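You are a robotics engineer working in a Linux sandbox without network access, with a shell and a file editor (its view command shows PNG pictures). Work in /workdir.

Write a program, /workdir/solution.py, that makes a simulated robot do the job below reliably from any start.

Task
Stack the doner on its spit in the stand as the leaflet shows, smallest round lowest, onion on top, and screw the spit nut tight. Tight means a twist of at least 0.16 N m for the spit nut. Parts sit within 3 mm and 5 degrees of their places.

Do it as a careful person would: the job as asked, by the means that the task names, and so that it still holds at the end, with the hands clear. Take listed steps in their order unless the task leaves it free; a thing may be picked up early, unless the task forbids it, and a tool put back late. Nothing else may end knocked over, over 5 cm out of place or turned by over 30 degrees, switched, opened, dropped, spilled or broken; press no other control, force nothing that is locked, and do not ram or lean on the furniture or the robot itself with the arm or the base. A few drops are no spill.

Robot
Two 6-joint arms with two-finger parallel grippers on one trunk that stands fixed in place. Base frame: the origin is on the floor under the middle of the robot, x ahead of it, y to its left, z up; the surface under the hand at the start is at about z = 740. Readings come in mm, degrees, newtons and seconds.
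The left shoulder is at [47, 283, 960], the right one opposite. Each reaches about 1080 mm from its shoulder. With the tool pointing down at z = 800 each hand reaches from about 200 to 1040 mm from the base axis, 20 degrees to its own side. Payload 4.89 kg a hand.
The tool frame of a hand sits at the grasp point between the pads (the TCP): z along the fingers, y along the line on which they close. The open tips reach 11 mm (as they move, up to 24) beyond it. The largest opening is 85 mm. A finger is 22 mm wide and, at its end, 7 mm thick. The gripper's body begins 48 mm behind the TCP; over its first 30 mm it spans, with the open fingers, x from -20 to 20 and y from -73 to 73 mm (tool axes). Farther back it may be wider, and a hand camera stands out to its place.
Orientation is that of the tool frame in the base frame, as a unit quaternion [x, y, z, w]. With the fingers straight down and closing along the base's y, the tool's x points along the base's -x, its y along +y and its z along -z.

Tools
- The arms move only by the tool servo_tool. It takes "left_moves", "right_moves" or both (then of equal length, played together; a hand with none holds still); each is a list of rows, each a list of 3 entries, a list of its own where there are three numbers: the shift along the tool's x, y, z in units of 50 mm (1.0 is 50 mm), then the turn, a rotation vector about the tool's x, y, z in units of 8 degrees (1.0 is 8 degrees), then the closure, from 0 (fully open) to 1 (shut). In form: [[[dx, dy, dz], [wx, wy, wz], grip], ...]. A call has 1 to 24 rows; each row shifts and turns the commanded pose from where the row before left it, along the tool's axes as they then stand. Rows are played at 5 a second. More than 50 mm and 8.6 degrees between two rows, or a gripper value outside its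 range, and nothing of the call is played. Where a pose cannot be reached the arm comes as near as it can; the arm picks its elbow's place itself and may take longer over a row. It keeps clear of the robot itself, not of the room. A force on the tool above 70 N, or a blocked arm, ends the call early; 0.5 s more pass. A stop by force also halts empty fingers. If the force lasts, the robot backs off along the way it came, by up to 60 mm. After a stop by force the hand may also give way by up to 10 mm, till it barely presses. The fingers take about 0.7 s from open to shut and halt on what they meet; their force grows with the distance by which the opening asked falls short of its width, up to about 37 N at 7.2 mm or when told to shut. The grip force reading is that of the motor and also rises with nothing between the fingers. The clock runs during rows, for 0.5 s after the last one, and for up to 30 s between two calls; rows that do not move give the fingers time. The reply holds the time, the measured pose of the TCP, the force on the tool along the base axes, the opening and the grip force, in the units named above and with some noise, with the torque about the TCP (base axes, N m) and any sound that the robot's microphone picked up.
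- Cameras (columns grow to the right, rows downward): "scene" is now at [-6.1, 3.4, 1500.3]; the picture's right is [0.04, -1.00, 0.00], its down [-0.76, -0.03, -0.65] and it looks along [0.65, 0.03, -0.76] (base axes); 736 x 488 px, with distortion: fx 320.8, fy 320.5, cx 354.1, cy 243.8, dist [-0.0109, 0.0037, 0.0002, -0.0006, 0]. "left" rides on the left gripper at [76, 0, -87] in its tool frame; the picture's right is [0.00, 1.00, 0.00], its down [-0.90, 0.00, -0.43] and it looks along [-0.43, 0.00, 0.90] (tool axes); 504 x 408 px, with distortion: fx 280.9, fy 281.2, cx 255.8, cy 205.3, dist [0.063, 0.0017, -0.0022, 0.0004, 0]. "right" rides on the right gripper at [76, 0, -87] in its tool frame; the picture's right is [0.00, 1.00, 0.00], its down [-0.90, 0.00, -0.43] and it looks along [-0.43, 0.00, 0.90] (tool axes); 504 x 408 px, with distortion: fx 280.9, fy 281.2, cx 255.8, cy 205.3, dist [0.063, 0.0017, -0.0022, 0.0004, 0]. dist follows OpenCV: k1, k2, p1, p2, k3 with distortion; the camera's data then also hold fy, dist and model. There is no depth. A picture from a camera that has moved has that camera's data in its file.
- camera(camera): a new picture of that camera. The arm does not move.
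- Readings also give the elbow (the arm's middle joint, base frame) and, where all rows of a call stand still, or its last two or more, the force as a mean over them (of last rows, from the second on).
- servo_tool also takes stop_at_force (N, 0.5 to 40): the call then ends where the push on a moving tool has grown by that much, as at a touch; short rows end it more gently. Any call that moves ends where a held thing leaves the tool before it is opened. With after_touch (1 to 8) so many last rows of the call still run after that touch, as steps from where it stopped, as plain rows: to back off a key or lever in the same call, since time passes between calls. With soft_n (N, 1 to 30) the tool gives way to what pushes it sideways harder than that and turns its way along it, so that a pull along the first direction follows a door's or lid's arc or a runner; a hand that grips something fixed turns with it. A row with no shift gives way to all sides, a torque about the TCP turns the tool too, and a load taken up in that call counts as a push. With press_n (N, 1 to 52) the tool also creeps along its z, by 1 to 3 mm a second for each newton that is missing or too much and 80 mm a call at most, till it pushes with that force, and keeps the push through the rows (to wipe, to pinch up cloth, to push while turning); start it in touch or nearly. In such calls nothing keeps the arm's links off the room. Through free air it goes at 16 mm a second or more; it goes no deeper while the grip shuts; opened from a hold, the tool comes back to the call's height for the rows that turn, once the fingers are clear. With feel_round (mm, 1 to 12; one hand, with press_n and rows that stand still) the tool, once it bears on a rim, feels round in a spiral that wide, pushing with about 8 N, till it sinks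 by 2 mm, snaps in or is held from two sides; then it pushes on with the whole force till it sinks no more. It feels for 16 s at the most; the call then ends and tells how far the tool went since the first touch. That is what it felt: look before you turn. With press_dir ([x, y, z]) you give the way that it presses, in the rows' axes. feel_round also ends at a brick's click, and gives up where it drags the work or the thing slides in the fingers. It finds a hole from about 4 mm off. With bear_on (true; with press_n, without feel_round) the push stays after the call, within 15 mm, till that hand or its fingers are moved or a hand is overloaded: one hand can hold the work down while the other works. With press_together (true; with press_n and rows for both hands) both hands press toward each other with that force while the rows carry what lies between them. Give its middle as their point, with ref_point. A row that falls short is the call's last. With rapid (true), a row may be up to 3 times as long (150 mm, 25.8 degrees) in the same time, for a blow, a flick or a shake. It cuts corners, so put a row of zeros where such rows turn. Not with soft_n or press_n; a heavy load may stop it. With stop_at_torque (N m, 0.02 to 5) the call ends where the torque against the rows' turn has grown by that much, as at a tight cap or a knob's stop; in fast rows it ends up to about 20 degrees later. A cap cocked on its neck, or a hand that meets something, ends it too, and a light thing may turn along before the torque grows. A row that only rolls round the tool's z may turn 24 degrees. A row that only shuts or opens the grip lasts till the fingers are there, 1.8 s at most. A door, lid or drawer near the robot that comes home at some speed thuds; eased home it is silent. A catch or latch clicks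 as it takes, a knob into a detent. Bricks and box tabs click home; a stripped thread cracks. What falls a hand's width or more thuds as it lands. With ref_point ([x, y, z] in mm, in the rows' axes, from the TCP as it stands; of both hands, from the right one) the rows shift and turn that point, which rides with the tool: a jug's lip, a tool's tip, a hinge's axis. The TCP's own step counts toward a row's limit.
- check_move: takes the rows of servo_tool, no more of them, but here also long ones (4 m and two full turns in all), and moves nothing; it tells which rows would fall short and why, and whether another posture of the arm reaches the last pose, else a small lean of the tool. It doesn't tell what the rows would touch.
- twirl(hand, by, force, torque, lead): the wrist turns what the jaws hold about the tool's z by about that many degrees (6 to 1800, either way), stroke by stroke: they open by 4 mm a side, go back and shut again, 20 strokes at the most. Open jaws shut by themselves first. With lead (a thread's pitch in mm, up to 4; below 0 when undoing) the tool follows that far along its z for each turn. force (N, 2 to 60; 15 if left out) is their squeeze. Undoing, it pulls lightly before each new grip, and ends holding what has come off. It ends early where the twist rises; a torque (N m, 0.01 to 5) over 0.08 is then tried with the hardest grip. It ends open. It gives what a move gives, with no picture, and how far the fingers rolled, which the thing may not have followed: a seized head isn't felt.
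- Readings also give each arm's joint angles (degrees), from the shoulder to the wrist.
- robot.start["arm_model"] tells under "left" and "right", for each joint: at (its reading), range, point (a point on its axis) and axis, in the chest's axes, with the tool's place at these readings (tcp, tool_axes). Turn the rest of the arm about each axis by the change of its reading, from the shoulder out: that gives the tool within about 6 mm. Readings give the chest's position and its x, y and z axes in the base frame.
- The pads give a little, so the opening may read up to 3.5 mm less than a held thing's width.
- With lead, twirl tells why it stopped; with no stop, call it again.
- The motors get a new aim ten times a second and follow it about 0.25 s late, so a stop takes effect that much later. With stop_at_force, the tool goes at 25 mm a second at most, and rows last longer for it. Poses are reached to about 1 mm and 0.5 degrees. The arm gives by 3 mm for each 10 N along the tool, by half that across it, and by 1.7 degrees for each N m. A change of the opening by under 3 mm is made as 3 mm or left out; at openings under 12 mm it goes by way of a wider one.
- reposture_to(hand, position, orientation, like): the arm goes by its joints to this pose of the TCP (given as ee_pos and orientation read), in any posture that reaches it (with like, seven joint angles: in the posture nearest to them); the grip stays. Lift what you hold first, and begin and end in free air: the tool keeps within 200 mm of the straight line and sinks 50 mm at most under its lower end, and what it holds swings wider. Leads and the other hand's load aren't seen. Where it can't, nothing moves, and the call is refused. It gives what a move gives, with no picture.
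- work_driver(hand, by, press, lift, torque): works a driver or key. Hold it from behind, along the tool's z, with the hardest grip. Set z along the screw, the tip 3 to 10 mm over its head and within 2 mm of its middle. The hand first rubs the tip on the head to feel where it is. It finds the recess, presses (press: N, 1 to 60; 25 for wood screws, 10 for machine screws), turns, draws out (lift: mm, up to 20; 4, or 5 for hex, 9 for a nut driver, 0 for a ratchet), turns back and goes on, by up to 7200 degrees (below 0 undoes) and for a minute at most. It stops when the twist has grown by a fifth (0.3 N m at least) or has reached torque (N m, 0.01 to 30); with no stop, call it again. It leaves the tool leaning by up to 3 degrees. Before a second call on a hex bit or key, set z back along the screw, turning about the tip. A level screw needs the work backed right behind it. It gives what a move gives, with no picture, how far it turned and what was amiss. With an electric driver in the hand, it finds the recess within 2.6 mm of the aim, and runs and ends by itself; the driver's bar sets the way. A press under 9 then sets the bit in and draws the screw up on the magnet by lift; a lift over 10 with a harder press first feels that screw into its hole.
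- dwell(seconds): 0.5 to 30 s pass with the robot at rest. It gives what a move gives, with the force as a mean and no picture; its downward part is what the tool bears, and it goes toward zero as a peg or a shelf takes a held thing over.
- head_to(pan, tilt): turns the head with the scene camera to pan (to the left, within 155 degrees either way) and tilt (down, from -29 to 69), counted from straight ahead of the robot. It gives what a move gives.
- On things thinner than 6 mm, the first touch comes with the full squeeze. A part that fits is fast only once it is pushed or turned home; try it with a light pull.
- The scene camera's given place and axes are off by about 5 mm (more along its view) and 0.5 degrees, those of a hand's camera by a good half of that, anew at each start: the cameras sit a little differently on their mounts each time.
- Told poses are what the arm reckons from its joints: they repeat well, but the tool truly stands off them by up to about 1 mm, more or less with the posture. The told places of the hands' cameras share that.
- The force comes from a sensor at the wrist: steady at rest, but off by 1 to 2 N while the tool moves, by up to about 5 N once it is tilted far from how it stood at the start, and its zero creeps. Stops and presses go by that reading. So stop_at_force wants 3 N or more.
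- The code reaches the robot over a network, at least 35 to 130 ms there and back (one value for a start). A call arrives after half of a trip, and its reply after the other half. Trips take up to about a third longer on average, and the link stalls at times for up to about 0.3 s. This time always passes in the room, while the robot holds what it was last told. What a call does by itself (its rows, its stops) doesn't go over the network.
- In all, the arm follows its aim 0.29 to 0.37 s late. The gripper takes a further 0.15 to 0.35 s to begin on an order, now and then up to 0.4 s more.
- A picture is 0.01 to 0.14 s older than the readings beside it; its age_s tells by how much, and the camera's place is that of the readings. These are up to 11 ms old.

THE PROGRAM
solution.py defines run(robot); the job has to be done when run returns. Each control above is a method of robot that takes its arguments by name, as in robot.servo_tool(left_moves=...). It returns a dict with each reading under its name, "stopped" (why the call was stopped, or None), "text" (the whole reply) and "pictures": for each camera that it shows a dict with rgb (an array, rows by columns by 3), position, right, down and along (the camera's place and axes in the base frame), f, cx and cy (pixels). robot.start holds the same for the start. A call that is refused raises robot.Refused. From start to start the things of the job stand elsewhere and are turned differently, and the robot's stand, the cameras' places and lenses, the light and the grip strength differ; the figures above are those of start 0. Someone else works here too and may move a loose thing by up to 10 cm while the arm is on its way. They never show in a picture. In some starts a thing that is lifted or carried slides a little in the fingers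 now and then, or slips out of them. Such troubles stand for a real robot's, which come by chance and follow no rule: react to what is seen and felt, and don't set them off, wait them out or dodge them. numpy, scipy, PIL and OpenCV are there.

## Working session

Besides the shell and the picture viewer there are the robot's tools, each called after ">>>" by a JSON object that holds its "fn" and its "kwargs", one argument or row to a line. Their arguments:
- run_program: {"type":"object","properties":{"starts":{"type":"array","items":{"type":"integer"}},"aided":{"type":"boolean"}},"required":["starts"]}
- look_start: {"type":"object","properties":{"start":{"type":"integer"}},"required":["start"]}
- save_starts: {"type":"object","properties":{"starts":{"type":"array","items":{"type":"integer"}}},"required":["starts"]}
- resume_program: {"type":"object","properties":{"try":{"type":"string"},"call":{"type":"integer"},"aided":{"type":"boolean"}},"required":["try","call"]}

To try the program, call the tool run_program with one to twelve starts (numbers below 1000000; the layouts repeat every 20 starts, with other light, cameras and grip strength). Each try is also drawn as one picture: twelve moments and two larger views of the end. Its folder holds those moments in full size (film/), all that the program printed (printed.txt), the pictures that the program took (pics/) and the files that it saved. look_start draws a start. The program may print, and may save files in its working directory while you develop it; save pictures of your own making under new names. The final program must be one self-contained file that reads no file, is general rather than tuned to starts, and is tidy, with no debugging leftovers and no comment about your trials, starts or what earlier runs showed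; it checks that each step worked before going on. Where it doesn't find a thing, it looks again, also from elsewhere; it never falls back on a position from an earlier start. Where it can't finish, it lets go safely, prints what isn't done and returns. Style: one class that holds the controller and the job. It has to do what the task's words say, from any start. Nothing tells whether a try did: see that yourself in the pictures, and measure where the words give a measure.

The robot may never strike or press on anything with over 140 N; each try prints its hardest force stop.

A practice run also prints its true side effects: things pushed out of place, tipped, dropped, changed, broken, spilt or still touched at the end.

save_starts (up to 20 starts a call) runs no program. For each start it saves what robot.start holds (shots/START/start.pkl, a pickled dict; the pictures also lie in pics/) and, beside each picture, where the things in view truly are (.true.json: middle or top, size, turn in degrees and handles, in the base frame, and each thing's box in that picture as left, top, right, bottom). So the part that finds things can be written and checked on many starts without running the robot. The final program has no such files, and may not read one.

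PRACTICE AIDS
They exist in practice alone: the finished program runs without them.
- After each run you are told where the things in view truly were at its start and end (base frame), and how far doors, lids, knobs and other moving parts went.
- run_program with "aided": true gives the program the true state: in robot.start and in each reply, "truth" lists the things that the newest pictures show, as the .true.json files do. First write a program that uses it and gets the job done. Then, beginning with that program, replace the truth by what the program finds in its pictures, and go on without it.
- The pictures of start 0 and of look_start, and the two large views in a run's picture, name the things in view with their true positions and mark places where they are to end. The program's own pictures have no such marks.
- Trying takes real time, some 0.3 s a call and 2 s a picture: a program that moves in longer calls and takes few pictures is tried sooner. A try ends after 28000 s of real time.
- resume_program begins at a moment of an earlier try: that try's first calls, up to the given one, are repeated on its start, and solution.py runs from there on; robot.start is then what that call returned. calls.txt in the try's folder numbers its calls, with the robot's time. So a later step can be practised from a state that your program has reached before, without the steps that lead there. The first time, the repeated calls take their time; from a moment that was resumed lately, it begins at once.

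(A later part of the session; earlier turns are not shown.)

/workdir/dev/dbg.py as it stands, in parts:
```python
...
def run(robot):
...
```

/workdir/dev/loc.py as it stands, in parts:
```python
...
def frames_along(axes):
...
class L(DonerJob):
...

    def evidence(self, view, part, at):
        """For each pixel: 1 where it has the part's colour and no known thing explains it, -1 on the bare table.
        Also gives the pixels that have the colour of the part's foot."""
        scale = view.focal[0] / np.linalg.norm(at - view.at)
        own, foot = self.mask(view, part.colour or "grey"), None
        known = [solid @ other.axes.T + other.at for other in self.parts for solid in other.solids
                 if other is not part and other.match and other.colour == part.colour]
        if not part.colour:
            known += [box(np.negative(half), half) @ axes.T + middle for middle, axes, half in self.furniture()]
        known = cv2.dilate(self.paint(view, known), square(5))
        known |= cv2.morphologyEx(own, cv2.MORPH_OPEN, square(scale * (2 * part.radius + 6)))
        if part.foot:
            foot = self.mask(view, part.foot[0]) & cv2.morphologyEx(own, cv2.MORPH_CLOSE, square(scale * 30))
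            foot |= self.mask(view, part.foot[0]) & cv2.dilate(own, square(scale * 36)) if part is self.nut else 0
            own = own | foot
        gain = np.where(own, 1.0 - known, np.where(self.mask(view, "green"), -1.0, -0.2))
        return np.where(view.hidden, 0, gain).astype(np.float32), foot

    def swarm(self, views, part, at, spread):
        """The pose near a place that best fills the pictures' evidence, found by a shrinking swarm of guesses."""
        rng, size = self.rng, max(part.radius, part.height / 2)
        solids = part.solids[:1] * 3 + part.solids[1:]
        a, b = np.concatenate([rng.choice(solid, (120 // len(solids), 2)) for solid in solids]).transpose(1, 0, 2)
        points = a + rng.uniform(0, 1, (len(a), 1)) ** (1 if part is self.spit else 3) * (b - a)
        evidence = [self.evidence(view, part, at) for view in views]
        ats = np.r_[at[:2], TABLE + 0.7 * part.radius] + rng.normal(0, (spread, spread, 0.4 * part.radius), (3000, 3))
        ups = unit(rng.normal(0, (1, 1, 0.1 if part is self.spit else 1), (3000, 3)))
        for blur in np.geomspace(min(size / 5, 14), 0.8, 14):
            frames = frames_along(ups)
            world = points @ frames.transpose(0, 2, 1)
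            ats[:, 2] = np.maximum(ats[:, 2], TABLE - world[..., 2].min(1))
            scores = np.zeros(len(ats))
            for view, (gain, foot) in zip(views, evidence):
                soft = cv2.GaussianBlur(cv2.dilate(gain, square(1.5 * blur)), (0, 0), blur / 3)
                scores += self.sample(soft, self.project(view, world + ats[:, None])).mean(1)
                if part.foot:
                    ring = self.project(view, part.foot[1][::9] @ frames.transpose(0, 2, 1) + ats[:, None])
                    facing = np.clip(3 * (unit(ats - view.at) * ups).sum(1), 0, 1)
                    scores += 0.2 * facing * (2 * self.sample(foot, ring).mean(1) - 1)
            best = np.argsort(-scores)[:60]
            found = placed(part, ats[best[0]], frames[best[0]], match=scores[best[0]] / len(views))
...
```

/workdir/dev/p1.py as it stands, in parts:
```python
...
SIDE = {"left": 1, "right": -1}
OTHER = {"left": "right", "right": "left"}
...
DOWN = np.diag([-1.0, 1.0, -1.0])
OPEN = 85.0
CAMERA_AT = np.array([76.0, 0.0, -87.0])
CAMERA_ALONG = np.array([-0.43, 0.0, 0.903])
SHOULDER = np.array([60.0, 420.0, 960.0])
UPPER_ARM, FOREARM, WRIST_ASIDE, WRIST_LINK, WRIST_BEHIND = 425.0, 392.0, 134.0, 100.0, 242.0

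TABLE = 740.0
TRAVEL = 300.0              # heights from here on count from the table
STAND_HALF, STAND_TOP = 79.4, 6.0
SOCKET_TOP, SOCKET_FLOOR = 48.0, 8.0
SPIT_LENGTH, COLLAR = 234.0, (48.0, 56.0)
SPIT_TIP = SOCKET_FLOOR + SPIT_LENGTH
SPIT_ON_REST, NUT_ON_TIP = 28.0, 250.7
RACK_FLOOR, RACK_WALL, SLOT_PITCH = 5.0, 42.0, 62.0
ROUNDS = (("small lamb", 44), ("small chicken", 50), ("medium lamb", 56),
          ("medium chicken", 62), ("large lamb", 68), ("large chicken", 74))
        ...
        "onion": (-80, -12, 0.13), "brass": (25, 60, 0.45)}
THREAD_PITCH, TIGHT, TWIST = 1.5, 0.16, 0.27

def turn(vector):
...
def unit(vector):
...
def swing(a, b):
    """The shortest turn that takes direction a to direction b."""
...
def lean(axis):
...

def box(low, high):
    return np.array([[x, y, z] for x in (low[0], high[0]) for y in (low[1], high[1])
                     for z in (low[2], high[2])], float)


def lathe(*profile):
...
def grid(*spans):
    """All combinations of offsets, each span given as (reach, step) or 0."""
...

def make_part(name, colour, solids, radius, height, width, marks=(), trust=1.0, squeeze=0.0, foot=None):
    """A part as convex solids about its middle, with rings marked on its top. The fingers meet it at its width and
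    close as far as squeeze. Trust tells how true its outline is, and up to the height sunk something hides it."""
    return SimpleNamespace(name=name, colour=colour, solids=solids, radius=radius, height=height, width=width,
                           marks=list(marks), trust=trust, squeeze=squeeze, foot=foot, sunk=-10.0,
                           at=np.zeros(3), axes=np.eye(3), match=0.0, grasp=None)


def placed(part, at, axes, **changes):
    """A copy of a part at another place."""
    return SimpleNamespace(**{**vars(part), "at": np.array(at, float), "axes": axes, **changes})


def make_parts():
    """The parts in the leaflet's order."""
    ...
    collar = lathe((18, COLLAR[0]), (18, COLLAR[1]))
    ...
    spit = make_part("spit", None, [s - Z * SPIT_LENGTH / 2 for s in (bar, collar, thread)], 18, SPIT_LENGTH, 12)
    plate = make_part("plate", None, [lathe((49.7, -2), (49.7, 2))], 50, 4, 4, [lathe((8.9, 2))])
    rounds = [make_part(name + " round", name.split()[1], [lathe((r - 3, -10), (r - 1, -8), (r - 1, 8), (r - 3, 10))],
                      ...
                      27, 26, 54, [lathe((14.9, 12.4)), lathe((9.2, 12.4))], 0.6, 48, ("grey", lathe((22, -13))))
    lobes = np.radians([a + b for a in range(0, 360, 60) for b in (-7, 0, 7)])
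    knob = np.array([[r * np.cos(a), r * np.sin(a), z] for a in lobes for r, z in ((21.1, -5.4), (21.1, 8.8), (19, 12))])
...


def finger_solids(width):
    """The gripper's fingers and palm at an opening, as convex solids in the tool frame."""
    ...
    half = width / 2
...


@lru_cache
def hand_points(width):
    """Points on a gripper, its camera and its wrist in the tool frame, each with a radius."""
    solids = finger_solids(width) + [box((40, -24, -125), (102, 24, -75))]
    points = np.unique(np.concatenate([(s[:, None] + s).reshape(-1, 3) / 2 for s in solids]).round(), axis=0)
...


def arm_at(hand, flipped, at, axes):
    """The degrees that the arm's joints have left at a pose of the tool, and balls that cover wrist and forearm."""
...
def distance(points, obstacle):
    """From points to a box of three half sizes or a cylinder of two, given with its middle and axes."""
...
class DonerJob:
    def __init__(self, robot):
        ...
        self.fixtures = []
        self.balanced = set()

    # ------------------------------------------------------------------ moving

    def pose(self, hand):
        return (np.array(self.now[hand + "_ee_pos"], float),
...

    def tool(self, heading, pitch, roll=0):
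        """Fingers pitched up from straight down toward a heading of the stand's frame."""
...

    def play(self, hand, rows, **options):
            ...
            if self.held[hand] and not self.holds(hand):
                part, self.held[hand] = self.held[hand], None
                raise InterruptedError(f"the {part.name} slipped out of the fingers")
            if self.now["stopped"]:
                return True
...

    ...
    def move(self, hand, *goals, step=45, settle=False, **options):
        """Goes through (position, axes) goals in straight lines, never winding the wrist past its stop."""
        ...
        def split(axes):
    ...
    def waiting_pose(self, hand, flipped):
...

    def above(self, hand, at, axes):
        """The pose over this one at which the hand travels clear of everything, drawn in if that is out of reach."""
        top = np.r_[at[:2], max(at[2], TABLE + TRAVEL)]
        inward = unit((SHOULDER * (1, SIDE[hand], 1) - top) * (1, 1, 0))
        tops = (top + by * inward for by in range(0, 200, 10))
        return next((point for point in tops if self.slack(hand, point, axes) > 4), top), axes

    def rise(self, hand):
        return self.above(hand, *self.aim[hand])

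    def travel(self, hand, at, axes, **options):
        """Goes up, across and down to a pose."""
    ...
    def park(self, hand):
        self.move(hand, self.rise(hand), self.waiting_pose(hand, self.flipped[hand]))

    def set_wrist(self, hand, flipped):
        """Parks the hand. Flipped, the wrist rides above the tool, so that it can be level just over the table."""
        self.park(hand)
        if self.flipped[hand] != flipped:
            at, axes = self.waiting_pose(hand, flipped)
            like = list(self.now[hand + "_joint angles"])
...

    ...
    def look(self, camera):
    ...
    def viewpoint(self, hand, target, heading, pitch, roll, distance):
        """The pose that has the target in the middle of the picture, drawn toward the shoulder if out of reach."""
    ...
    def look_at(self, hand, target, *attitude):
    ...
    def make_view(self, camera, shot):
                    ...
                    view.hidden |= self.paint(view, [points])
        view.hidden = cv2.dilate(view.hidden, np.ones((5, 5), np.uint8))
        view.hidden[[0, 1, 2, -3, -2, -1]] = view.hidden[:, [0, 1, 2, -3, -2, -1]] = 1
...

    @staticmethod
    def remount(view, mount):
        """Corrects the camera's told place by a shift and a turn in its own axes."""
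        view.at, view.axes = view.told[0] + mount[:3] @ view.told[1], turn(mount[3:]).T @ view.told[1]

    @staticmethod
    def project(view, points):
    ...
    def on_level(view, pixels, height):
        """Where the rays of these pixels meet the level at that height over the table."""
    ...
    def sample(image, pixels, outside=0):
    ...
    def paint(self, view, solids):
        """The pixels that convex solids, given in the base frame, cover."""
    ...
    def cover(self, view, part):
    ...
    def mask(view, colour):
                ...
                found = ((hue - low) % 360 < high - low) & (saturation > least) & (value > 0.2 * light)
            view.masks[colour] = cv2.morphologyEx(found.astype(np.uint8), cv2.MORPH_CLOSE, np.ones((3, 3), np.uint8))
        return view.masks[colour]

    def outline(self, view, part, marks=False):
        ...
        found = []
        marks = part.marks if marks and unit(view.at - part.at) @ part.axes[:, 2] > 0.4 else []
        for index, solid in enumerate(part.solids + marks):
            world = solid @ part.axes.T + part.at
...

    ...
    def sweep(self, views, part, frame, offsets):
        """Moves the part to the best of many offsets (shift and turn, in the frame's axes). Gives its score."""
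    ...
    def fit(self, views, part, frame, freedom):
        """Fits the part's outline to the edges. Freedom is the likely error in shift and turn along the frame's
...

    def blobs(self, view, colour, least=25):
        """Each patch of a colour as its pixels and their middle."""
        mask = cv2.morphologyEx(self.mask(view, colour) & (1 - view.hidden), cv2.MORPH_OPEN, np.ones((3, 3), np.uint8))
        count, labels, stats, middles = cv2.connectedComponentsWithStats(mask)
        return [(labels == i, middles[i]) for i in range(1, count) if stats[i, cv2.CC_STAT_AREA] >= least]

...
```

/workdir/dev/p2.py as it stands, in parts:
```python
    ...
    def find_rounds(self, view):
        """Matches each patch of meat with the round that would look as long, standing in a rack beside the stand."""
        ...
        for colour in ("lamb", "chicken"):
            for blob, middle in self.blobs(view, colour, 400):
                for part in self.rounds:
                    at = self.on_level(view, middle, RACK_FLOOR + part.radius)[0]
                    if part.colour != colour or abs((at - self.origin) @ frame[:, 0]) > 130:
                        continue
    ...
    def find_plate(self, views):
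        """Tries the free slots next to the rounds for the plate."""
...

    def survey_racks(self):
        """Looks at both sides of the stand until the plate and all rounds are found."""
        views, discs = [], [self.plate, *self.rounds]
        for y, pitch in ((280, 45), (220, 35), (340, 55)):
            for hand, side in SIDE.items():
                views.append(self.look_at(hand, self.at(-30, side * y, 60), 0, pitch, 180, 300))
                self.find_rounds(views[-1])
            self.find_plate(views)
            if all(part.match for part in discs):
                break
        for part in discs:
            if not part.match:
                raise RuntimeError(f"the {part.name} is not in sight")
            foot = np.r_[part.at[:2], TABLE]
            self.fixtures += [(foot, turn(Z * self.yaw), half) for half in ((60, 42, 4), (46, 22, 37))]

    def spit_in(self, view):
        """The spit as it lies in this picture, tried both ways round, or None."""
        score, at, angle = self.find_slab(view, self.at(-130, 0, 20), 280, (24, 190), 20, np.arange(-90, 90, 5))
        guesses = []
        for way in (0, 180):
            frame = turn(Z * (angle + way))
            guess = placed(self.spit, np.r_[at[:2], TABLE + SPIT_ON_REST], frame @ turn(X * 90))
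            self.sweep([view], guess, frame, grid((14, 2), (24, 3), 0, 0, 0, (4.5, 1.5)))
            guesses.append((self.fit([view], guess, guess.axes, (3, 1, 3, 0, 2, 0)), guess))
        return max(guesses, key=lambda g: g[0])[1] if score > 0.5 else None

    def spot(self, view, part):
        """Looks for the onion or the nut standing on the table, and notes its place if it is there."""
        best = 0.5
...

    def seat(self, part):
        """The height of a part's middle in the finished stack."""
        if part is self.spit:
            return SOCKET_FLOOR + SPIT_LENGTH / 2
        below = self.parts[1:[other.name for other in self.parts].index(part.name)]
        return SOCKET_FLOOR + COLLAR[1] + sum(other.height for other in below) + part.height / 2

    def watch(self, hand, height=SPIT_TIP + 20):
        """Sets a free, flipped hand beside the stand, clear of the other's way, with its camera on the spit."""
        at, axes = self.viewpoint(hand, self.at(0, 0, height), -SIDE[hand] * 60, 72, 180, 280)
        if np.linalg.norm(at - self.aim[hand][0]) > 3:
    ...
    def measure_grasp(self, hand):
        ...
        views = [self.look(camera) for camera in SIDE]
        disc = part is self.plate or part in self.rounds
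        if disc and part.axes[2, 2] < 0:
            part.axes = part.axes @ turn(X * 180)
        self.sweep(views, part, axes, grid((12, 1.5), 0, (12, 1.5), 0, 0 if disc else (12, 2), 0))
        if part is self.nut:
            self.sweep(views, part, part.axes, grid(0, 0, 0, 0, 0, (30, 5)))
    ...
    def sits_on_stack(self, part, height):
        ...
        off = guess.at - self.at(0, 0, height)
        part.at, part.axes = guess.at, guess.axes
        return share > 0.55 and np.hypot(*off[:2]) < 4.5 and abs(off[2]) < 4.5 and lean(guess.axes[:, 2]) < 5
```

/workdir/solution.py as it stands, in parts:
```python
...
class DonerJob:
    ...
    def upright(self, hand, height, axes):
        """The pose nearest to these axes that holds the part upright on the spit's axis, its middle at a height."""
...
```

```bash
cd /workdir/dev && python3 - <<'EOF'
s=open('p1.py').read()
def rep(a,b):
    global s
    assert s.count(a)==1,(a,s.count(a))
    s=s.replace(a,b)
rep('SPIT_ON_REST, NUT_ON_TIP = 28.0, 250.7','SPIT_ON_REST, NUT_ON_TIP, NUT_DOWN = 28.0, 250.7, 241.7')
rep('THREAD_PITCH, TIGHT, TWIST = 1.5, 0.16, 0.27','THREAD_PITCH, TWIST = 1.5, 0.27\nTRIES = 7')
rep('WRIST_BEHIND = 425.0, 392.0, 134.0, 100.0, 242.0\n','WRIST_BEHIND = 425.0, 392.0, 134.0, 100.0, 242.0\nTRUNK = (np.array([0, 0, 975.0]), np.eye(3), (130, 330, 125))\n')
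a=s.index('def box(low'); 
s=s[:a]+'''def frames_along(directions):
    """Axes whose z points along each of the directions."""
    first = unit(np.cross(directions, (0.36, 0.48, 0.8)))
    return np.stack([first, np.cross(directions, first), directions], -1)


def tool_axes(closing, fingers):
    return np.c_[np.cross(closing, fingers), closing, fingers]


def square(size):
    return np.ones((int(size) | 1,) * 2, np.uint8)


'''+s[a:]
a=s.index('def make_part(name'); b=s.index('def placed(')
s=s[:a]+'''def make_part(name, colour, solids, radius, height, width, **more):
    """A part as convex solids about its middle. The fingers meet it at its width and close as far as squeeze.
    Marks are rings that show on its faces, and foot is a ring of another colour on its underside. Trust tells how
    true its outline is, and up to the height sunk something hides it. Match is 0 while its place is not known."""
    usual = dict(squeeze=0.0, hole=0.0, marks=[], foot=None, trust=1.0, sunk=-10.0,
                 at=None, axes=np.eye(3), match=0.0, slot=None, grasp=None)
    return SimpleNamespace(name=name, colour=colour, solids=solids, radius=radius, height=height, width=width,
                           size=max(radius, height / 2), **{**usual, **more})


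def make_disc(name, colour, solid, radius, height, hole, **more):
    marks = [lathe((hole, side * height / 2)) for side in (-1, 1)]
    return make_part(name, colour, [solid], radius, height, height, hole=hole, marks=marks, **more)


'''+s[b:]
a=s.index('    plate = make_part("plate"'); b=s.index('    lobes = np')
s=s[:a]+'''    plate = make_disc("plate", None, lathe((49.7, -2), (49.7, 2)), 50, 4, 8.9)
    rounds = [make_disc(name + " round", name.split()[1], lathe((r - 3, -10), (r - 1, -8), (r - 1, 8), (r - 3, 10)),
                        r, 22, 10.7, trust=0.15, squeeze=16.5 - (r - 44) / 10) for name, r in ROUNDS]
    dome = lathe((26, -13), (26.4, -6), (25.4, 1), (20.9, 8), (14.8, 12.4))
    onion = make_part("onion", "onion", [dome], 27, 26, 54, squeeze=48, trust=0.6, foot=("grey", lathe((22, -13))),
                      marks=[lathe(ring) for ring in ((14.9, 12.4), (9.2, 12.4), (9.2, -13))])
'''+s[b:]
rep('''def finger_solids(width):''','''def option(cost, at, axes, opening, run=0, **more):
    """A pose that a hand might take with its fingers that far open, coming from at + run."""
    return SimpleNamespace(cost=cost, at=at, axes=axes, opening=opening, run=run * np.ones(3), **more)


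def finger_solids(width):''')
rep('''@lru_cache
def hand_points(width):''','''def hand_boxes(at, axes, width):
    """A gripper with its camera and its wrist as obstacles."""
    spans = [(solid.min(0), solid.max(0)) for solid in finger_solids(width) + [CAMERA_BODY]]
    return [(at + axes @ (low + high) / 2, axes, (high - low) / 2) for low, high in spans] + \\
           [(at - 190 * axes[:, 2], axes, (48, 100))]


@lru_cache
def hand_points(width):''')
s=s.replace('box((40, -24, -125), (102, 24, -75))','CAMERA_BODY')
rep('CAMERA_ALONG = np.array([-0.43, 0.0, 0.903])\n','CAMERA_ALONG = np.array([-0.43, 0.0, 0.903])\nCAMERA_BODY = np.array([(x, y, z) for x in (40, 102) for y in (-24, 24) for z in (-125, -75)], float)\n')
rep('''        self.balanced = set()
''','''        self.balanced = set()
        self.way_back = dict.fromkeys(SIDE)
        self.failures = 0
        self.random = np.random.default_rng(0)
''')
rep('''                part, self.held[hand] = self.held[hand], None
                raise InterruptedError(f"the {part.name} slipped out of the fingers")''','''                part, self.held[hand] = self.held[hand], None
                part.at = true_at + true_axes @ part.grasp[0]
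                raise RuntimeError(f"the {part.name} slipped out of the fingers")''')
a=s.index('    def above(self'); b=s.index('    def rise(self')
s=s[:a]+'''    def above(self, hand, at, axes):
        """The pose over this one at which the hand travels clear of everything, set aside if that is out of reach."""
        top = np.r_[at[:2], max(at[2], TABLE + TRAVEL)]
        tops = top + sorted(grid((195, 15), (195, 15), 0), key=np.linalg.norm)
        return next((point for point in tops if self.slack(hand, point, axes) > 4), top), axes

'''+s[b:]
rep('''        self.move(hand, self.rise(hand), self.waiting_pose(hand, self.flipped[hand]))
''','''        at, axes = self.waiting_pose(hand, self.flipped[hand])
        if np.linalg.norm(at - self.aim[hand][0]) > 3:
            self.move(hand, self.rise(hand), (at, axes))
''')
rep('''        """Parks the hand. Flipped, the wrist rides above the tool, so that it can be level just over the table."""
        self.park(hand)
        if self.flipped[hand] != flipped:
''','''        """Flipped, the wrist rides above the tool, so that the tool can be level just over the table."""
        if self.flipped[hand] != flipped:
            self.park(hand)
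''')
rep('''        marks = part.marks if marks and unit(view.at - part.at) @ part.axes[:, 2] > 0.4 else []
''','''        facing = unit(view.at - part.at) @ part.axes[:, 2]
        marks = [ring for ring in part.marks if marks and facing * np.sign(ring[0, 2]) > 0.4]
''')
s=s.replace('np.ones((5, 5), np.uint8)','square(5)').replace('np.ones((3, 3), np.uint8)','square(3)')
rep('''    def blobs(self, view, colour, least=25):
        """Each patch of a colour as its pixels and their middle."""
        mask = cv2.morphologyEx(self.mask(view, colour) & (1 - view.hidden), cv2.MORPH_OPEN, square(3))
''','''    @staticmethod
    def blobs(view, mask, least):
        """Each patch of a mask as its pixels and their middle."""
        mask = cv2.morphologyEx(mask & (1 - view.hidden), cv2.MORPH_OPEN, square(3))
''')
rep('''    def tool(self, heading''','''    def in_stand_frame(self, point):
        return (point - self.origin) @ turn(Z * self.yaw)

    def nearer_hand(self, point):
        return "left" if self.in_stand_frame(point)[1] > 40 else "right"

    def tool(self, heading''')
open('p1.py','w').write(s)

s=open('p2.py').read()
rep('self.blobs(view, colour, 400)','self.blobs(view, self.mask(view, colour), 400)')
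rep('abs((at - self.origin) @ frame[:, 0]) > 130','abs(self.in_stand_frame(at)[0]) > 130')
a=s.index('    def survey_racks'); b=s.index('    def spit_in')
s=s[:a]+'''    def survey_racks(self):
        """Looks at both sides of the stand until the plate and all rounds are found."""
        views, discs = [], [self.plate, *self.rounds]
        for y, slant in ((280, 20), (220, 10), (340, 30)):
            for hand, side in SIDE.items():
                attitude = (slant + 25, 180) if self.flipped[hand] else (slant - 25, 0)
                views.append(self.look_at(hand, self.at(-30, side * y, 60), 0, *attitude, 300))
                self.find_rounds(views[-1])
            self.find_plate(views)
            if all(part.match for part in discs):
                break
        for part in discs:
            if part.match:
                part.slot = part.at, part.axes
                foot = np.r_[part.at[:2], TABLE]
                self.fixtures += [(foot, turn(Z * self.yaw), half) for half in ((60, 42, 4), (46, 22, 37))]

    def note_rest(self):
        """Notes the spit's rest under the spit as it lies."""
        along = unit(self.spit.axes[:, 2] * (1, 1, 0))
        foot, frame = np.r_[(self.spit.at - 11 * along)[:2], TABLE], np.c_[np.cross(along, Z), along, Z]
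        self.fixtures += [(foot + y * along, frame, half)
                          for y, half in ((0, (17, 90, 4)), (-78, (15, 7, 36)), (78, (15, 7, 36)))]

    def furniture(self):
        stand = (STAND_HALF, STAND_HALF, STAND_TOP), (18, 18, SOCKET_TOP)
        return self.fixtures + [(self.origin, turn(Z * self.yaw), half) for half in stand]

'''+s[b:]
rep('''        """The spit as it lies in this picture, tried both ways round, or None."""''','''        """The spit as it would lie on its rest in this picture, both ways round, if anything looks like it."""''')
rep('''            guesses.append((self.fit([view], guess, guess.axes, (3, 1, 3, 0, 2, 0)), guess))
        return max(guesses, key=lambda g: g[0])[1] if score > 0.5 else None
''','''            self.fit([view], guess, guess.axes, (3, 1, 3, 0, 2, 0))
            guesses.append(guess)
        return guesses if score > 0.5 else []
''')
a=s.index('    def spot(self'); b=s.index('    def seat(self')
s=s[:a]+'''    def evidence(self, view, part, at):
        """For each pixel: 1 where it has the part's colour and no known thing explains it, -1 on the bare table.
        Also gives the pixels that have the colour of the part's foot."""
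        scale = view.focal[0] / np.linalg.norm(at - view.at)
        own, foot = self.mask(view, part.colour or "grey"), None
        known = [solid @ other.axes.T + other.at for other in self.parts for solid in other.solids
                 if other is not part and other.match and other.colour == part.colour]
        if not part.colour:
            known += [box(np.negative(half), half) @ axes.T + middle for middle, axes, half in self.furniture()]
        known = cv2.dilate(self.paint(view, known), square(5))
        known |= cv2.morphologyEx(own, cv2.MORPH_OPEN, square(scale * (2 * part.radius + 6)))
        if part.foot:
            near = cv2.morphologyEx(own, cv2.MORPH_DILATE if part is self.nut else cv2.MORPH_CLOSE, square(scale * 34))
            foot = self.mask(view, part.foot[0]) & near
            own = own | foot
        gain = np.where(own, 1.0 - known, np.where(self.mask(view, "green"), -1.0, -0.2))
        return np.where(view.hidden, 0, gain).astype(np.float32), foot

    def patches(self, view, part):
        """Places on the table where this picture has a patch that may be the part, the likeliest first."""
        found, level = [], min(part.height, part.radius) / 2
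        mask = (self.evidence(view, part, self.on_level(view, view.centre, level)[0])[0] > 0).astype(np.uint8)
        for blob, middle in self.blobs(view, mask, 20):
            at = self.on_level(view, middle, level)[0]
            x, y, _ = self.in_stand_frame(at)
            area = blob.sum() * (np.linalg.norm(at - view.at) / view.focal[0]) ** 2
            fill = area / (12 * part.height if part is self.spit else 2.5 * part.radius ** 2)
            around = cv2.dilate(blob.astype(np.uint8), square(11)) > blob | view.hidden
            green = self.mask(view, "green")[around].sum() / max(around.sum(), 1)
            if -330 < x < 280 and abs(y) < 700 and 0.08 < fill < 2.5 and (green > 0.1 or part.hole):
                away = 0 if part.at is None else np.linalg.norm((at - part.at)[:2])
                found.append((abs(np.log(fill)) - green + away / 200, at))
        return [at for _, at in sorted(found, key=lambda entry: entry[0])]

    def fill(self, views, evidence, part, ats, frames, blur):
        """How well the part at each of many poses fills the evidence, blurred that much."""
        world, scores = part.points @ frames.transpose(0, 2, 1) + ats[:, None], np.zeros(len(ats))
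        for view, (gain, foot) in zip(views, evidence):
            soft = cv2.GaussianBlur(cv2.dilate(gain, square(1.5 * blur)), (0, 0), blur / 3)
            scores += self.sample(soft, self.project(view, world)).mean(1)
            if part.foot:
                ring = self.project(view, part.foot[1][::9] @ frames.transpose(0, 2, 1) + ats[:, None])
                facing = np.clip(3 * (unit(ats - view.at) * frames[..., 2]).sum(1), 0, 1)
                scores += 0.2 * facing * (2 * self.sample(foot, ring).mean(1) - 1)
        return scores / len(views)

    def swarm(self, views, evidence, part, at):
        """The pose near a place that best fills the evidence, found by a shrinking swarm of guesses."""
        ats = np.r_[at[:2], TABLE + 0.7 * part.radius] + self.random.normal(0, (35, 35, 0.4 * part.radius), (3000, 3))
        ups = unit(self.random.normal(0, (1, 1, 0.1 if part is self.spit else 1), (3000, 3)))
        for blur in np.geomspace(min(part.size / 5, 14), 0.8, 14):
            frames = frames_along(ups)
            ats[:, 2] = np.maximum(ats[:, 2], TABLE - (frames[:, 2] @ part.points.T).min(1))
            best = np.tile(np.argsort(-self.fill(views, evidence, part, ats, frames, blur))[:60], 12)
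            found = placed(part, ats[best[0]], frames[best[0]])
            ats = ats[best] + self.random.normal(0, blur, (len(best), 3))
            ups = unit(ups[best] + self.random.normal(0, 1.5 * blur / part.size, (len(best), 3)))
        return found

    def settle(self, views, evidence, guess):
        """Settles a rough pose on the edges, and notes as its match how well edges and colours then agree."""
        tilt, spin = 80 / guess.size, 10 if guess.name == "nut" else 0
        for size in (4, 3, 2, 1.2):
            offsets = self.random.normal(0, size, (500, 6)) * (1, 1, 1, tilt, tilt, spin)
            contrast = self.sweep(views, guess, guess.axes, np.r_[np.zeros((1, 6)), offsets])
        share = self.fit(views, guess, guess.axes, (2, 2, 2, 3, 3, spin / 2))
        fill = self.fill(views, evidence, guess, guess.at[None], guess.axes[None], 1.0)[0]
        guess.match = (contrast + share + 0.5 * fill) / 2.5

    def views_around(self, part, at):
        """Pictures of a place from all sides, with what known things hide of it marked as hidden."""
        hand, views = self.nearer_hand(at), []
        self.set_wrist(hand, False)
        self.opening[hand] = OPEN
        obstacles = self.obstacles(hand, part, at)
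        for heading, pitch in ((-130, 0), (-60, 6), (0, 15), (60, 6), (130, 0)):
            heading += self.random.uniform(-5, 5) * min(self.failures, 4)
            poses = [(0.04 * farther + 0.2 * more, self.tool(heading * (1 - more / 25), pitch + more), farther)
                     for more in (0, 8, 16, 24) for farther in range(0, 200, 40)]
            best = self.clearest(hand, obstacles, [
                option(cost, at - axes @ (CAMERA_AT + (200 + part.size + farther) * CAMERA_ALONG), axes, OPEN)
                for cost, axes, farther in poses], margin=20)
            if best.gap > 0:
                self.travel(hand, best.at, best.axes, settle=True)
                views.append(self.look(hand))
        for view in views:
            for other in (self.plate, *self.rounds):
                if other is not part and other.match and np.prod((np.array([view.at, at]) - other.at) @ other.axes[:, 2]) < 0:
                    view.hidden |= self.cover(view, other)
        return views

    def pose_in(self, views, part, at):
        """The pose of the part near a place that suits these pictures best."""
        evidence = [self.evidence(view, part, at) for view in views]
        guesses = [self.swarm(views, evidence, part, at) for _ in range(3)]
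        if part is self.spit:
            guesses += [placed(part, guess.at, guess.axes @ turn(X * 180)) for guess in guesses]
            guesses += self.spit_in(views[len(views) // 2])
        if part.slot and np.linalg.norm((part.slot[0] - at)[:2]) < 120:
            guesses.append(placed(part, *part.slot, sunk=RACK_WALL))
        for guess in guesses:
            self.settle(views, evidence, guess)
        best = max(guesses, key=lambda guess: guess.match)
        up = best.axes[:, 2] * np.sign(best.axes[2, 2])
        if lean(up) < (12 if part.foot else 3) and best.at[2] < TABLE + part.height / 2 + 3:
            best.at, best.axes = np.r_[best.at[:2], TABLE + part.height / 2], swing(up, Z) @ best.axes
        return best

    def sightings(self, part):
        """Places worth a closer look: by the head camera, where the part was last, then by the hands' cameras."""
        view = self.look("scene")
        places = self.patches(view, part)[:4]
        if part.at is not None:
            places.insert(2 if part.colour else 1, np.r_[part.at[:2], TABLE + part.radius / 2])
        elif part is self.spit:
            places = [guess.at for guess in self.spit_in(view)] + places
        yield from places
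        for hand, side in SIDE.items():
            for x, y in ((-170, 150), (-170, 450), (20, 450), (20, 150)):
                self.set_wrist(hand, False)
                self.travel(hand, *self.viewpoint(hand, self.at(x, side * y, 0), 0, 0, 0, 450), settle=True)
                yield from self.patches(self.look(hand), part)[:2]
            self.park(hand)

    def locate(self, part):
        """Finds a part wherever and however it lies."""
        for hand in SIDE:
            self.park(hand)
        tried = []
        for at in self.sightings(part):
            if all(np.linalg.norm((at - other)[:2]) > 45 for other in tried):
                tried.append(at)
                self.park(OTHER[self.nearer_hand(at)])
                views = self.views_around(part, at)
                guess = self.pose_in(views, part, at) if len(views) > 1 else None
                if guess and guess.match > 0.6:
                    part.at, part.axes, part.match = guess.at, guess.axes, guess.match
                    return
        raise LookupError(f"the {part.name} is nowhere in sight")

'''+s[b:]
rep('''        """Sets a free, flipped hand beside the stand, clear of the other's way, with its camera on the spit."""
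''','''        """Sets a free hand beside the stand, clear of the other's way, with its camera on the spit."""
        self.set_wrist(hand, True)
''')
rep('''        disc = part is self.plate or part in self.rounds
        if disc and part.axes[2, 2] < 0:
            part.axes = part.axes @ turn(X * 180)
        self.sweep(views, part, axes, grid((12, 1.5), 0, (12, 1.5), 0, 0 if disc else (12, 2), 0))
''','''        by_faces = abs(part.grasp[1][1, 2]) > 0.9
        self.sweep(views, part, axes, grid((12, 1.5), 0, (12, 1.5), 0, 0 if by_faces else (12, 2), 0))
''')
rep('''        if part is self.spit:
            return SOCKET_FLOOR + SPIT_LENGTH / 2
''','''        if part is self.spit:
            return SOCKET_FLOOR + SPIT_LENGTH / 2
        if part is self.nut:
            return NUT_DOWN
''')
rep('''        part.at, part.axes = guess.at, guess.axes
        return share > 0.55 and np.hypot(*off[:2]) < 4.5 and abs(off[2]) < 4.5 and lean(guess.axes[:, 2]) < 5
''','''        if share < 0.55 or np.hypot(*off[:2]) > 4.5 or abs(off[2]) > 4.5 or lean(guess.axes[:, 2]) > 5:
            return False
        part.at, part.axes, part.match = guess.at, guess.axes, share
        return True
''')
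open('p2.py','w').write(s)

s=open('p1.py').read()
rep('''    usual = dict(squeeze=0.0,''','''    random, shapes = np.random.default_rng(0), solids[:1] * 2 + solids
    a, b = np.concatenate([random.choice(solid, (120 // len(shapes), 2)) for solid in shapes]).transpose(1, 0, 2)
    points = a + random.uniform(0, 1, (len(a), 1)) ** (1 if height > 2 * radius else 3) * (b - a)
    usual = dict(squeeze=0.0,''')
rep('size=max(radius, height / 2), **','size=max(radius, height / 2), points=points, **')
open('p1.py','w').write(s)
EOF
cat > p3.py <<'EOF'

    # ------------------------------------------------------------------ choosing poses

    def obstacles(self, hand, part, at, placing=False):
        """What a hand has to keep clear of as it reaches for the part at a place, or sets it on the stack."""
        frame, other = turn(Z * self.yaw), OTHER[hand]
        found = self.furniture() + hand_boxes(*self.pose(other), self.now[other + "_width"])
        found += [TRUNK, (self.origin - 500 * Z, frame, (2000, 2000, 500))]
        if self.spit in self.done and not placing:
            found.append((self.origin, frame, (9, SPIT_TIP)))
        found += [(thing.at, thing.axes, (thing.radius, thing.height / 2)) for thing in self.parts[1:]
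                  if thing is not part and thing.match and not (placing and thing in self.done)]
        x, y, _ = self.in_stand_frame(at)
        leaflet = self.at(np.clip(x + part.radius + 20, STAND_HALF, 220), y, 0)
        for swivel in (-15, 15):
            easel = frame @ turn(Z * swivel) @ turn(Y * 27)
            found.append((leaflet + easel @ (50, 0, 150), easel, (50, 300, 150)))
        return found

    @staticmethod
    def hand_balls(pose, rise):
        """Balls that cover a hand on its way down by that much and in to a pose, and which are fingertips."""
        points = hand_points(round(pose.opening))
        offsets = np.r_[np.outer((0, 1 / 3, 2 / 3, 1), pose.run), pose.run + np.outer((0.15, 0.4, 0.7, 1), rise * Z)]
        path = points[:, :3] @ pose.axes.T + pose.at + offsets[:, None]
        return np.c_[path.reshape(-1, 3), np.tile(points[:, 3], 8)], np.tile(points[:, 2] > 0, 8)

    def clearance(self, hand, pose, obstacles):
        """The least gap between the arm and the obstacles. Fingertips may come nearer to the ground."""
        near, far = (arm_at(hand, self.flipped[hand], pose.at + run, pose.axes) for run in (0, pose.run))
        if min(near[0], far[0]) < 6:
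            return -np.inf
        balls, tips = self.hand_balls(pose, max(TABLE + TRAVEL - (pose.at + pose.run)[2], 0))
        balls = np.r_[balls, near[1], far[1]]
        leeway = np.r_[1 + 5 * tips, np.ones(len(balls) - len(tips))]
        return min(((distance(balls[:, :3], (at, axes, half)) - balls[:, 3])
                    * (leeway if at[2] + half[-1] < TABLE + 7 else 1)).min() for at, axes, half in obstacles)

    def clearest(self, hand, obstacles, options, margin=0):
        """The option that best weighs its gap beyond the margin against its cost."""
        best = option(0, None, None, 0, gap=-np.inf, score=-np.inf)
        for pose in sorted(options, key=lambda pose: pose.cost):
            if best.score >= 17 - pose.cost:
                break
            pose.gap = self.clearance(hand, pose, obstacles) - margin
            pose.score = min(pose.gap, 12) + 0.2 * min(pose.gap, 25) + 3 * min(pose.gap, 0) - pose.cost
            best = max(best, pose, key=lambda pose: pose.score)
        return best

    def spit_grasps(self, part):
        """Near the spit's middle, leaning so that the hand clears the table once the spit is upright."""
        along = part.axes[:, 2]
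        across = unit(np.cross(Z, along))
        axes = tool_axes(across, -0.5 * along - 0.866 * np.cross(along, across))
        for shift, back in grid((30, 15), (6, 3)) + (0, 18):
            yield option(0.1 * abs(shift) + 1.5 * (back - 12), part.at + shift * along - back * axes[:, 2], axes, 40,
                         -60 * axes[:, 2], width=part.width, squeeze=part.squeeze, suits=True)

    def disc_grasps(self, part):
        """By the faces at the rim, or pinched between the rim and a finger's corner in the hole."""
        for angle, flip in grid((172.5, 15), (90, 180)):
            out, _, up = (part.axes @ turn(X * (flip + 90)) @ turn(Z * angle)).T
            yield option(0, part.at + (part.radius - 6) * out, tool_axes(up, -out), part.width + 18, 60 * out,
                         width=part.width, squeeze=part.squeeze, suits=True, leans=(0, 45, 90))
            mouth = part.at + part.height / 2 * up
            depth = np.clip(mouth[2] - TABLE - 0.8, 3, 6)
            inner = np.sqrt(part.hole ** 2 - depth ** 2)
            wall = part.radius - inner
            corner = np.array([-11, 0, finger_solids(wall)[1][:, 2].max()])
            for side in (-1, 1):
                axes = tool_axes(side * out, -up) @ turn(Y * 45)
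                yield option(0, mouth - depth * up + (inner + wall / 2) * out - axes @ corner, axes, wall + 10, 60 * up,
                             width=wall - 3, squeeze=wall - 11, suits=False, leans=(45,))

    def knob_grasps(self, hand, part):
        """Across the onion or the nut. Only those from its top side suit, and they lean if the spit is far away."""
        top = self.at(0, 0, SPIT_TIP + 70)
        least = next((tilt for tilt in (0, 10, 20) if arm_at(hand, False, top, self.tool(-SIDE[hand] * 30, tilt, 120))[0] > 12), 30)
        for angle, tilt in grid((172.5, 15), (180, 10)):
            axes = part.axes @ DOWN @ turn(Z * angle) @ turn(Y * tilt)
            waist = 4.5 if part is self.nut else 10 * abs(np.sin(np.radians(tilt))) - 7
            suits = least <= abs(tilt) <= 30
            for back in (11, 16, 21):
                yield option((0.2 * abs(tilt) if suits else 25) + 1.5 * (back - 11),
                             part.at + waist * part.axes[:, 2] - back * axes[:, 2], axes, part.width + 16, -70 * axes[:, 2],
                             width=part.width, squeeze=part.squeeze, suits=suits, leans=(-90, -45, 0, 45, 90), back=back)

    def grasps(self, hand, part):
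        if part.name == "spit":
            return self.spit_grasps(part)
        return self.disc_grasps(part) if part.hole else self.knob_grasps(hand, part)

    def best_grasp(self, hand, part):
        """The best grasp from above of a part as it lies. After failures others get their turn."""
        self.set_wrist(hand, False)
        options = [grasp for grasp in self.grasps(hand, part) if grasp.axes[2, 2] < -0.45 and grasp.run[2] > -15]
        for grasp in options:
            grasp.cost += 0.05 * lean(-grasp.axes[:, 2]) + 0.15 * max(35 - self.slack(hand, grasp.at, grasp.axes), 0)
            grasp.cost += self.random.uniform(0, 2 * max(self.failures - 1, 0))
        return self.clearest(hand, self.obstacles(hand, part, part.at), options)

    def plan_meeting(self, giver):
        """The poses of both hands at which the other can take the held part so that it suits the spit."""
        part, taker = self.held[giver], OTHER[giver]
        body, grasps = hand_boxes(np.zeros(3), np.eye(3), self.now[giver + "_width"]), []
        for grasp in self.grasps(taker, SimpleNamespace(**{**vars(part), "at": part.grasp[0], "axes": part.grasp[1]})):
            if grasp.suits and (part.hole or grasp.back == (11 if part is self.nut else 16)):
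                balls = self.hand_balls(grasp, 0)[0]
                grasp.cost -= min(min((distance(balls[:, :3], solid) - balls[:, 3]).min() for solid in body), 20)
                grasps.append(grasp)
        grasps = sorted(grasps, key=lambda grasp: grasp.cost)[:24]
        from_side, plans = self.tool(-SIDE[taker] * 60, 80)[:, 2], []
        for height in (200, 260, 320):
            for roll, tilt in ((roll, tilt) for roll in range(-150, 151, 15) for tilt in part.hold.leans):
                axes = self.tool(0, 0, roll) @ turn(Y * tilt)
                at = self.at(-150, 0, height) - axes @ part.grasp[0]
                slack = self.slack(giver, at, axes)
                for grasp in grasps if slack > 12 else ():
                    take = option(0, at + axes @ grasp.at, axes @ grasp.axes, grasp.opening, 2 * axes @ grasp.run)
                    if take.axes[:, 2] @ from_side > 0.6:
                        ease = min(slack, self.slack(taker, take.at + take.run, take.axes), 30)
                        cost = grasp.cost - 0.6 * ease + 0.02 * height + 10 * SIDE[giver] * axes[1, 2] - 10 * take.axes[:, 2] @ from_side
                        plans.append((cost, option(0, at, axes, part.hold.opening), take))
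        obstacles = {hand: self.obstacles(hand, part, self.origin) for hand in SIDE}
        for _, give, take in sorted(plans, key=lambda plan: plan[0])[:400]:
            arms = [arm_at(hand, self.flipped[hand], pose.at, pose.axes)[1][:, :3] for hand, pose in ((giver, give), (taker, take))]
            if (np.linalg.norm(arms[0][:, None] - arms[1], axis=2).min() > 140
                    and self.clearance(giver, give, self.static(obstacles[giver])) > 20
                    and self.clearance(taker, take, self.static(obstacles[taker])) > 20):
                return give, take
        raise RuntimeError(f"the hands find no way to pass the {part.name}")
EOF
echo
```

```text
(no output)
```

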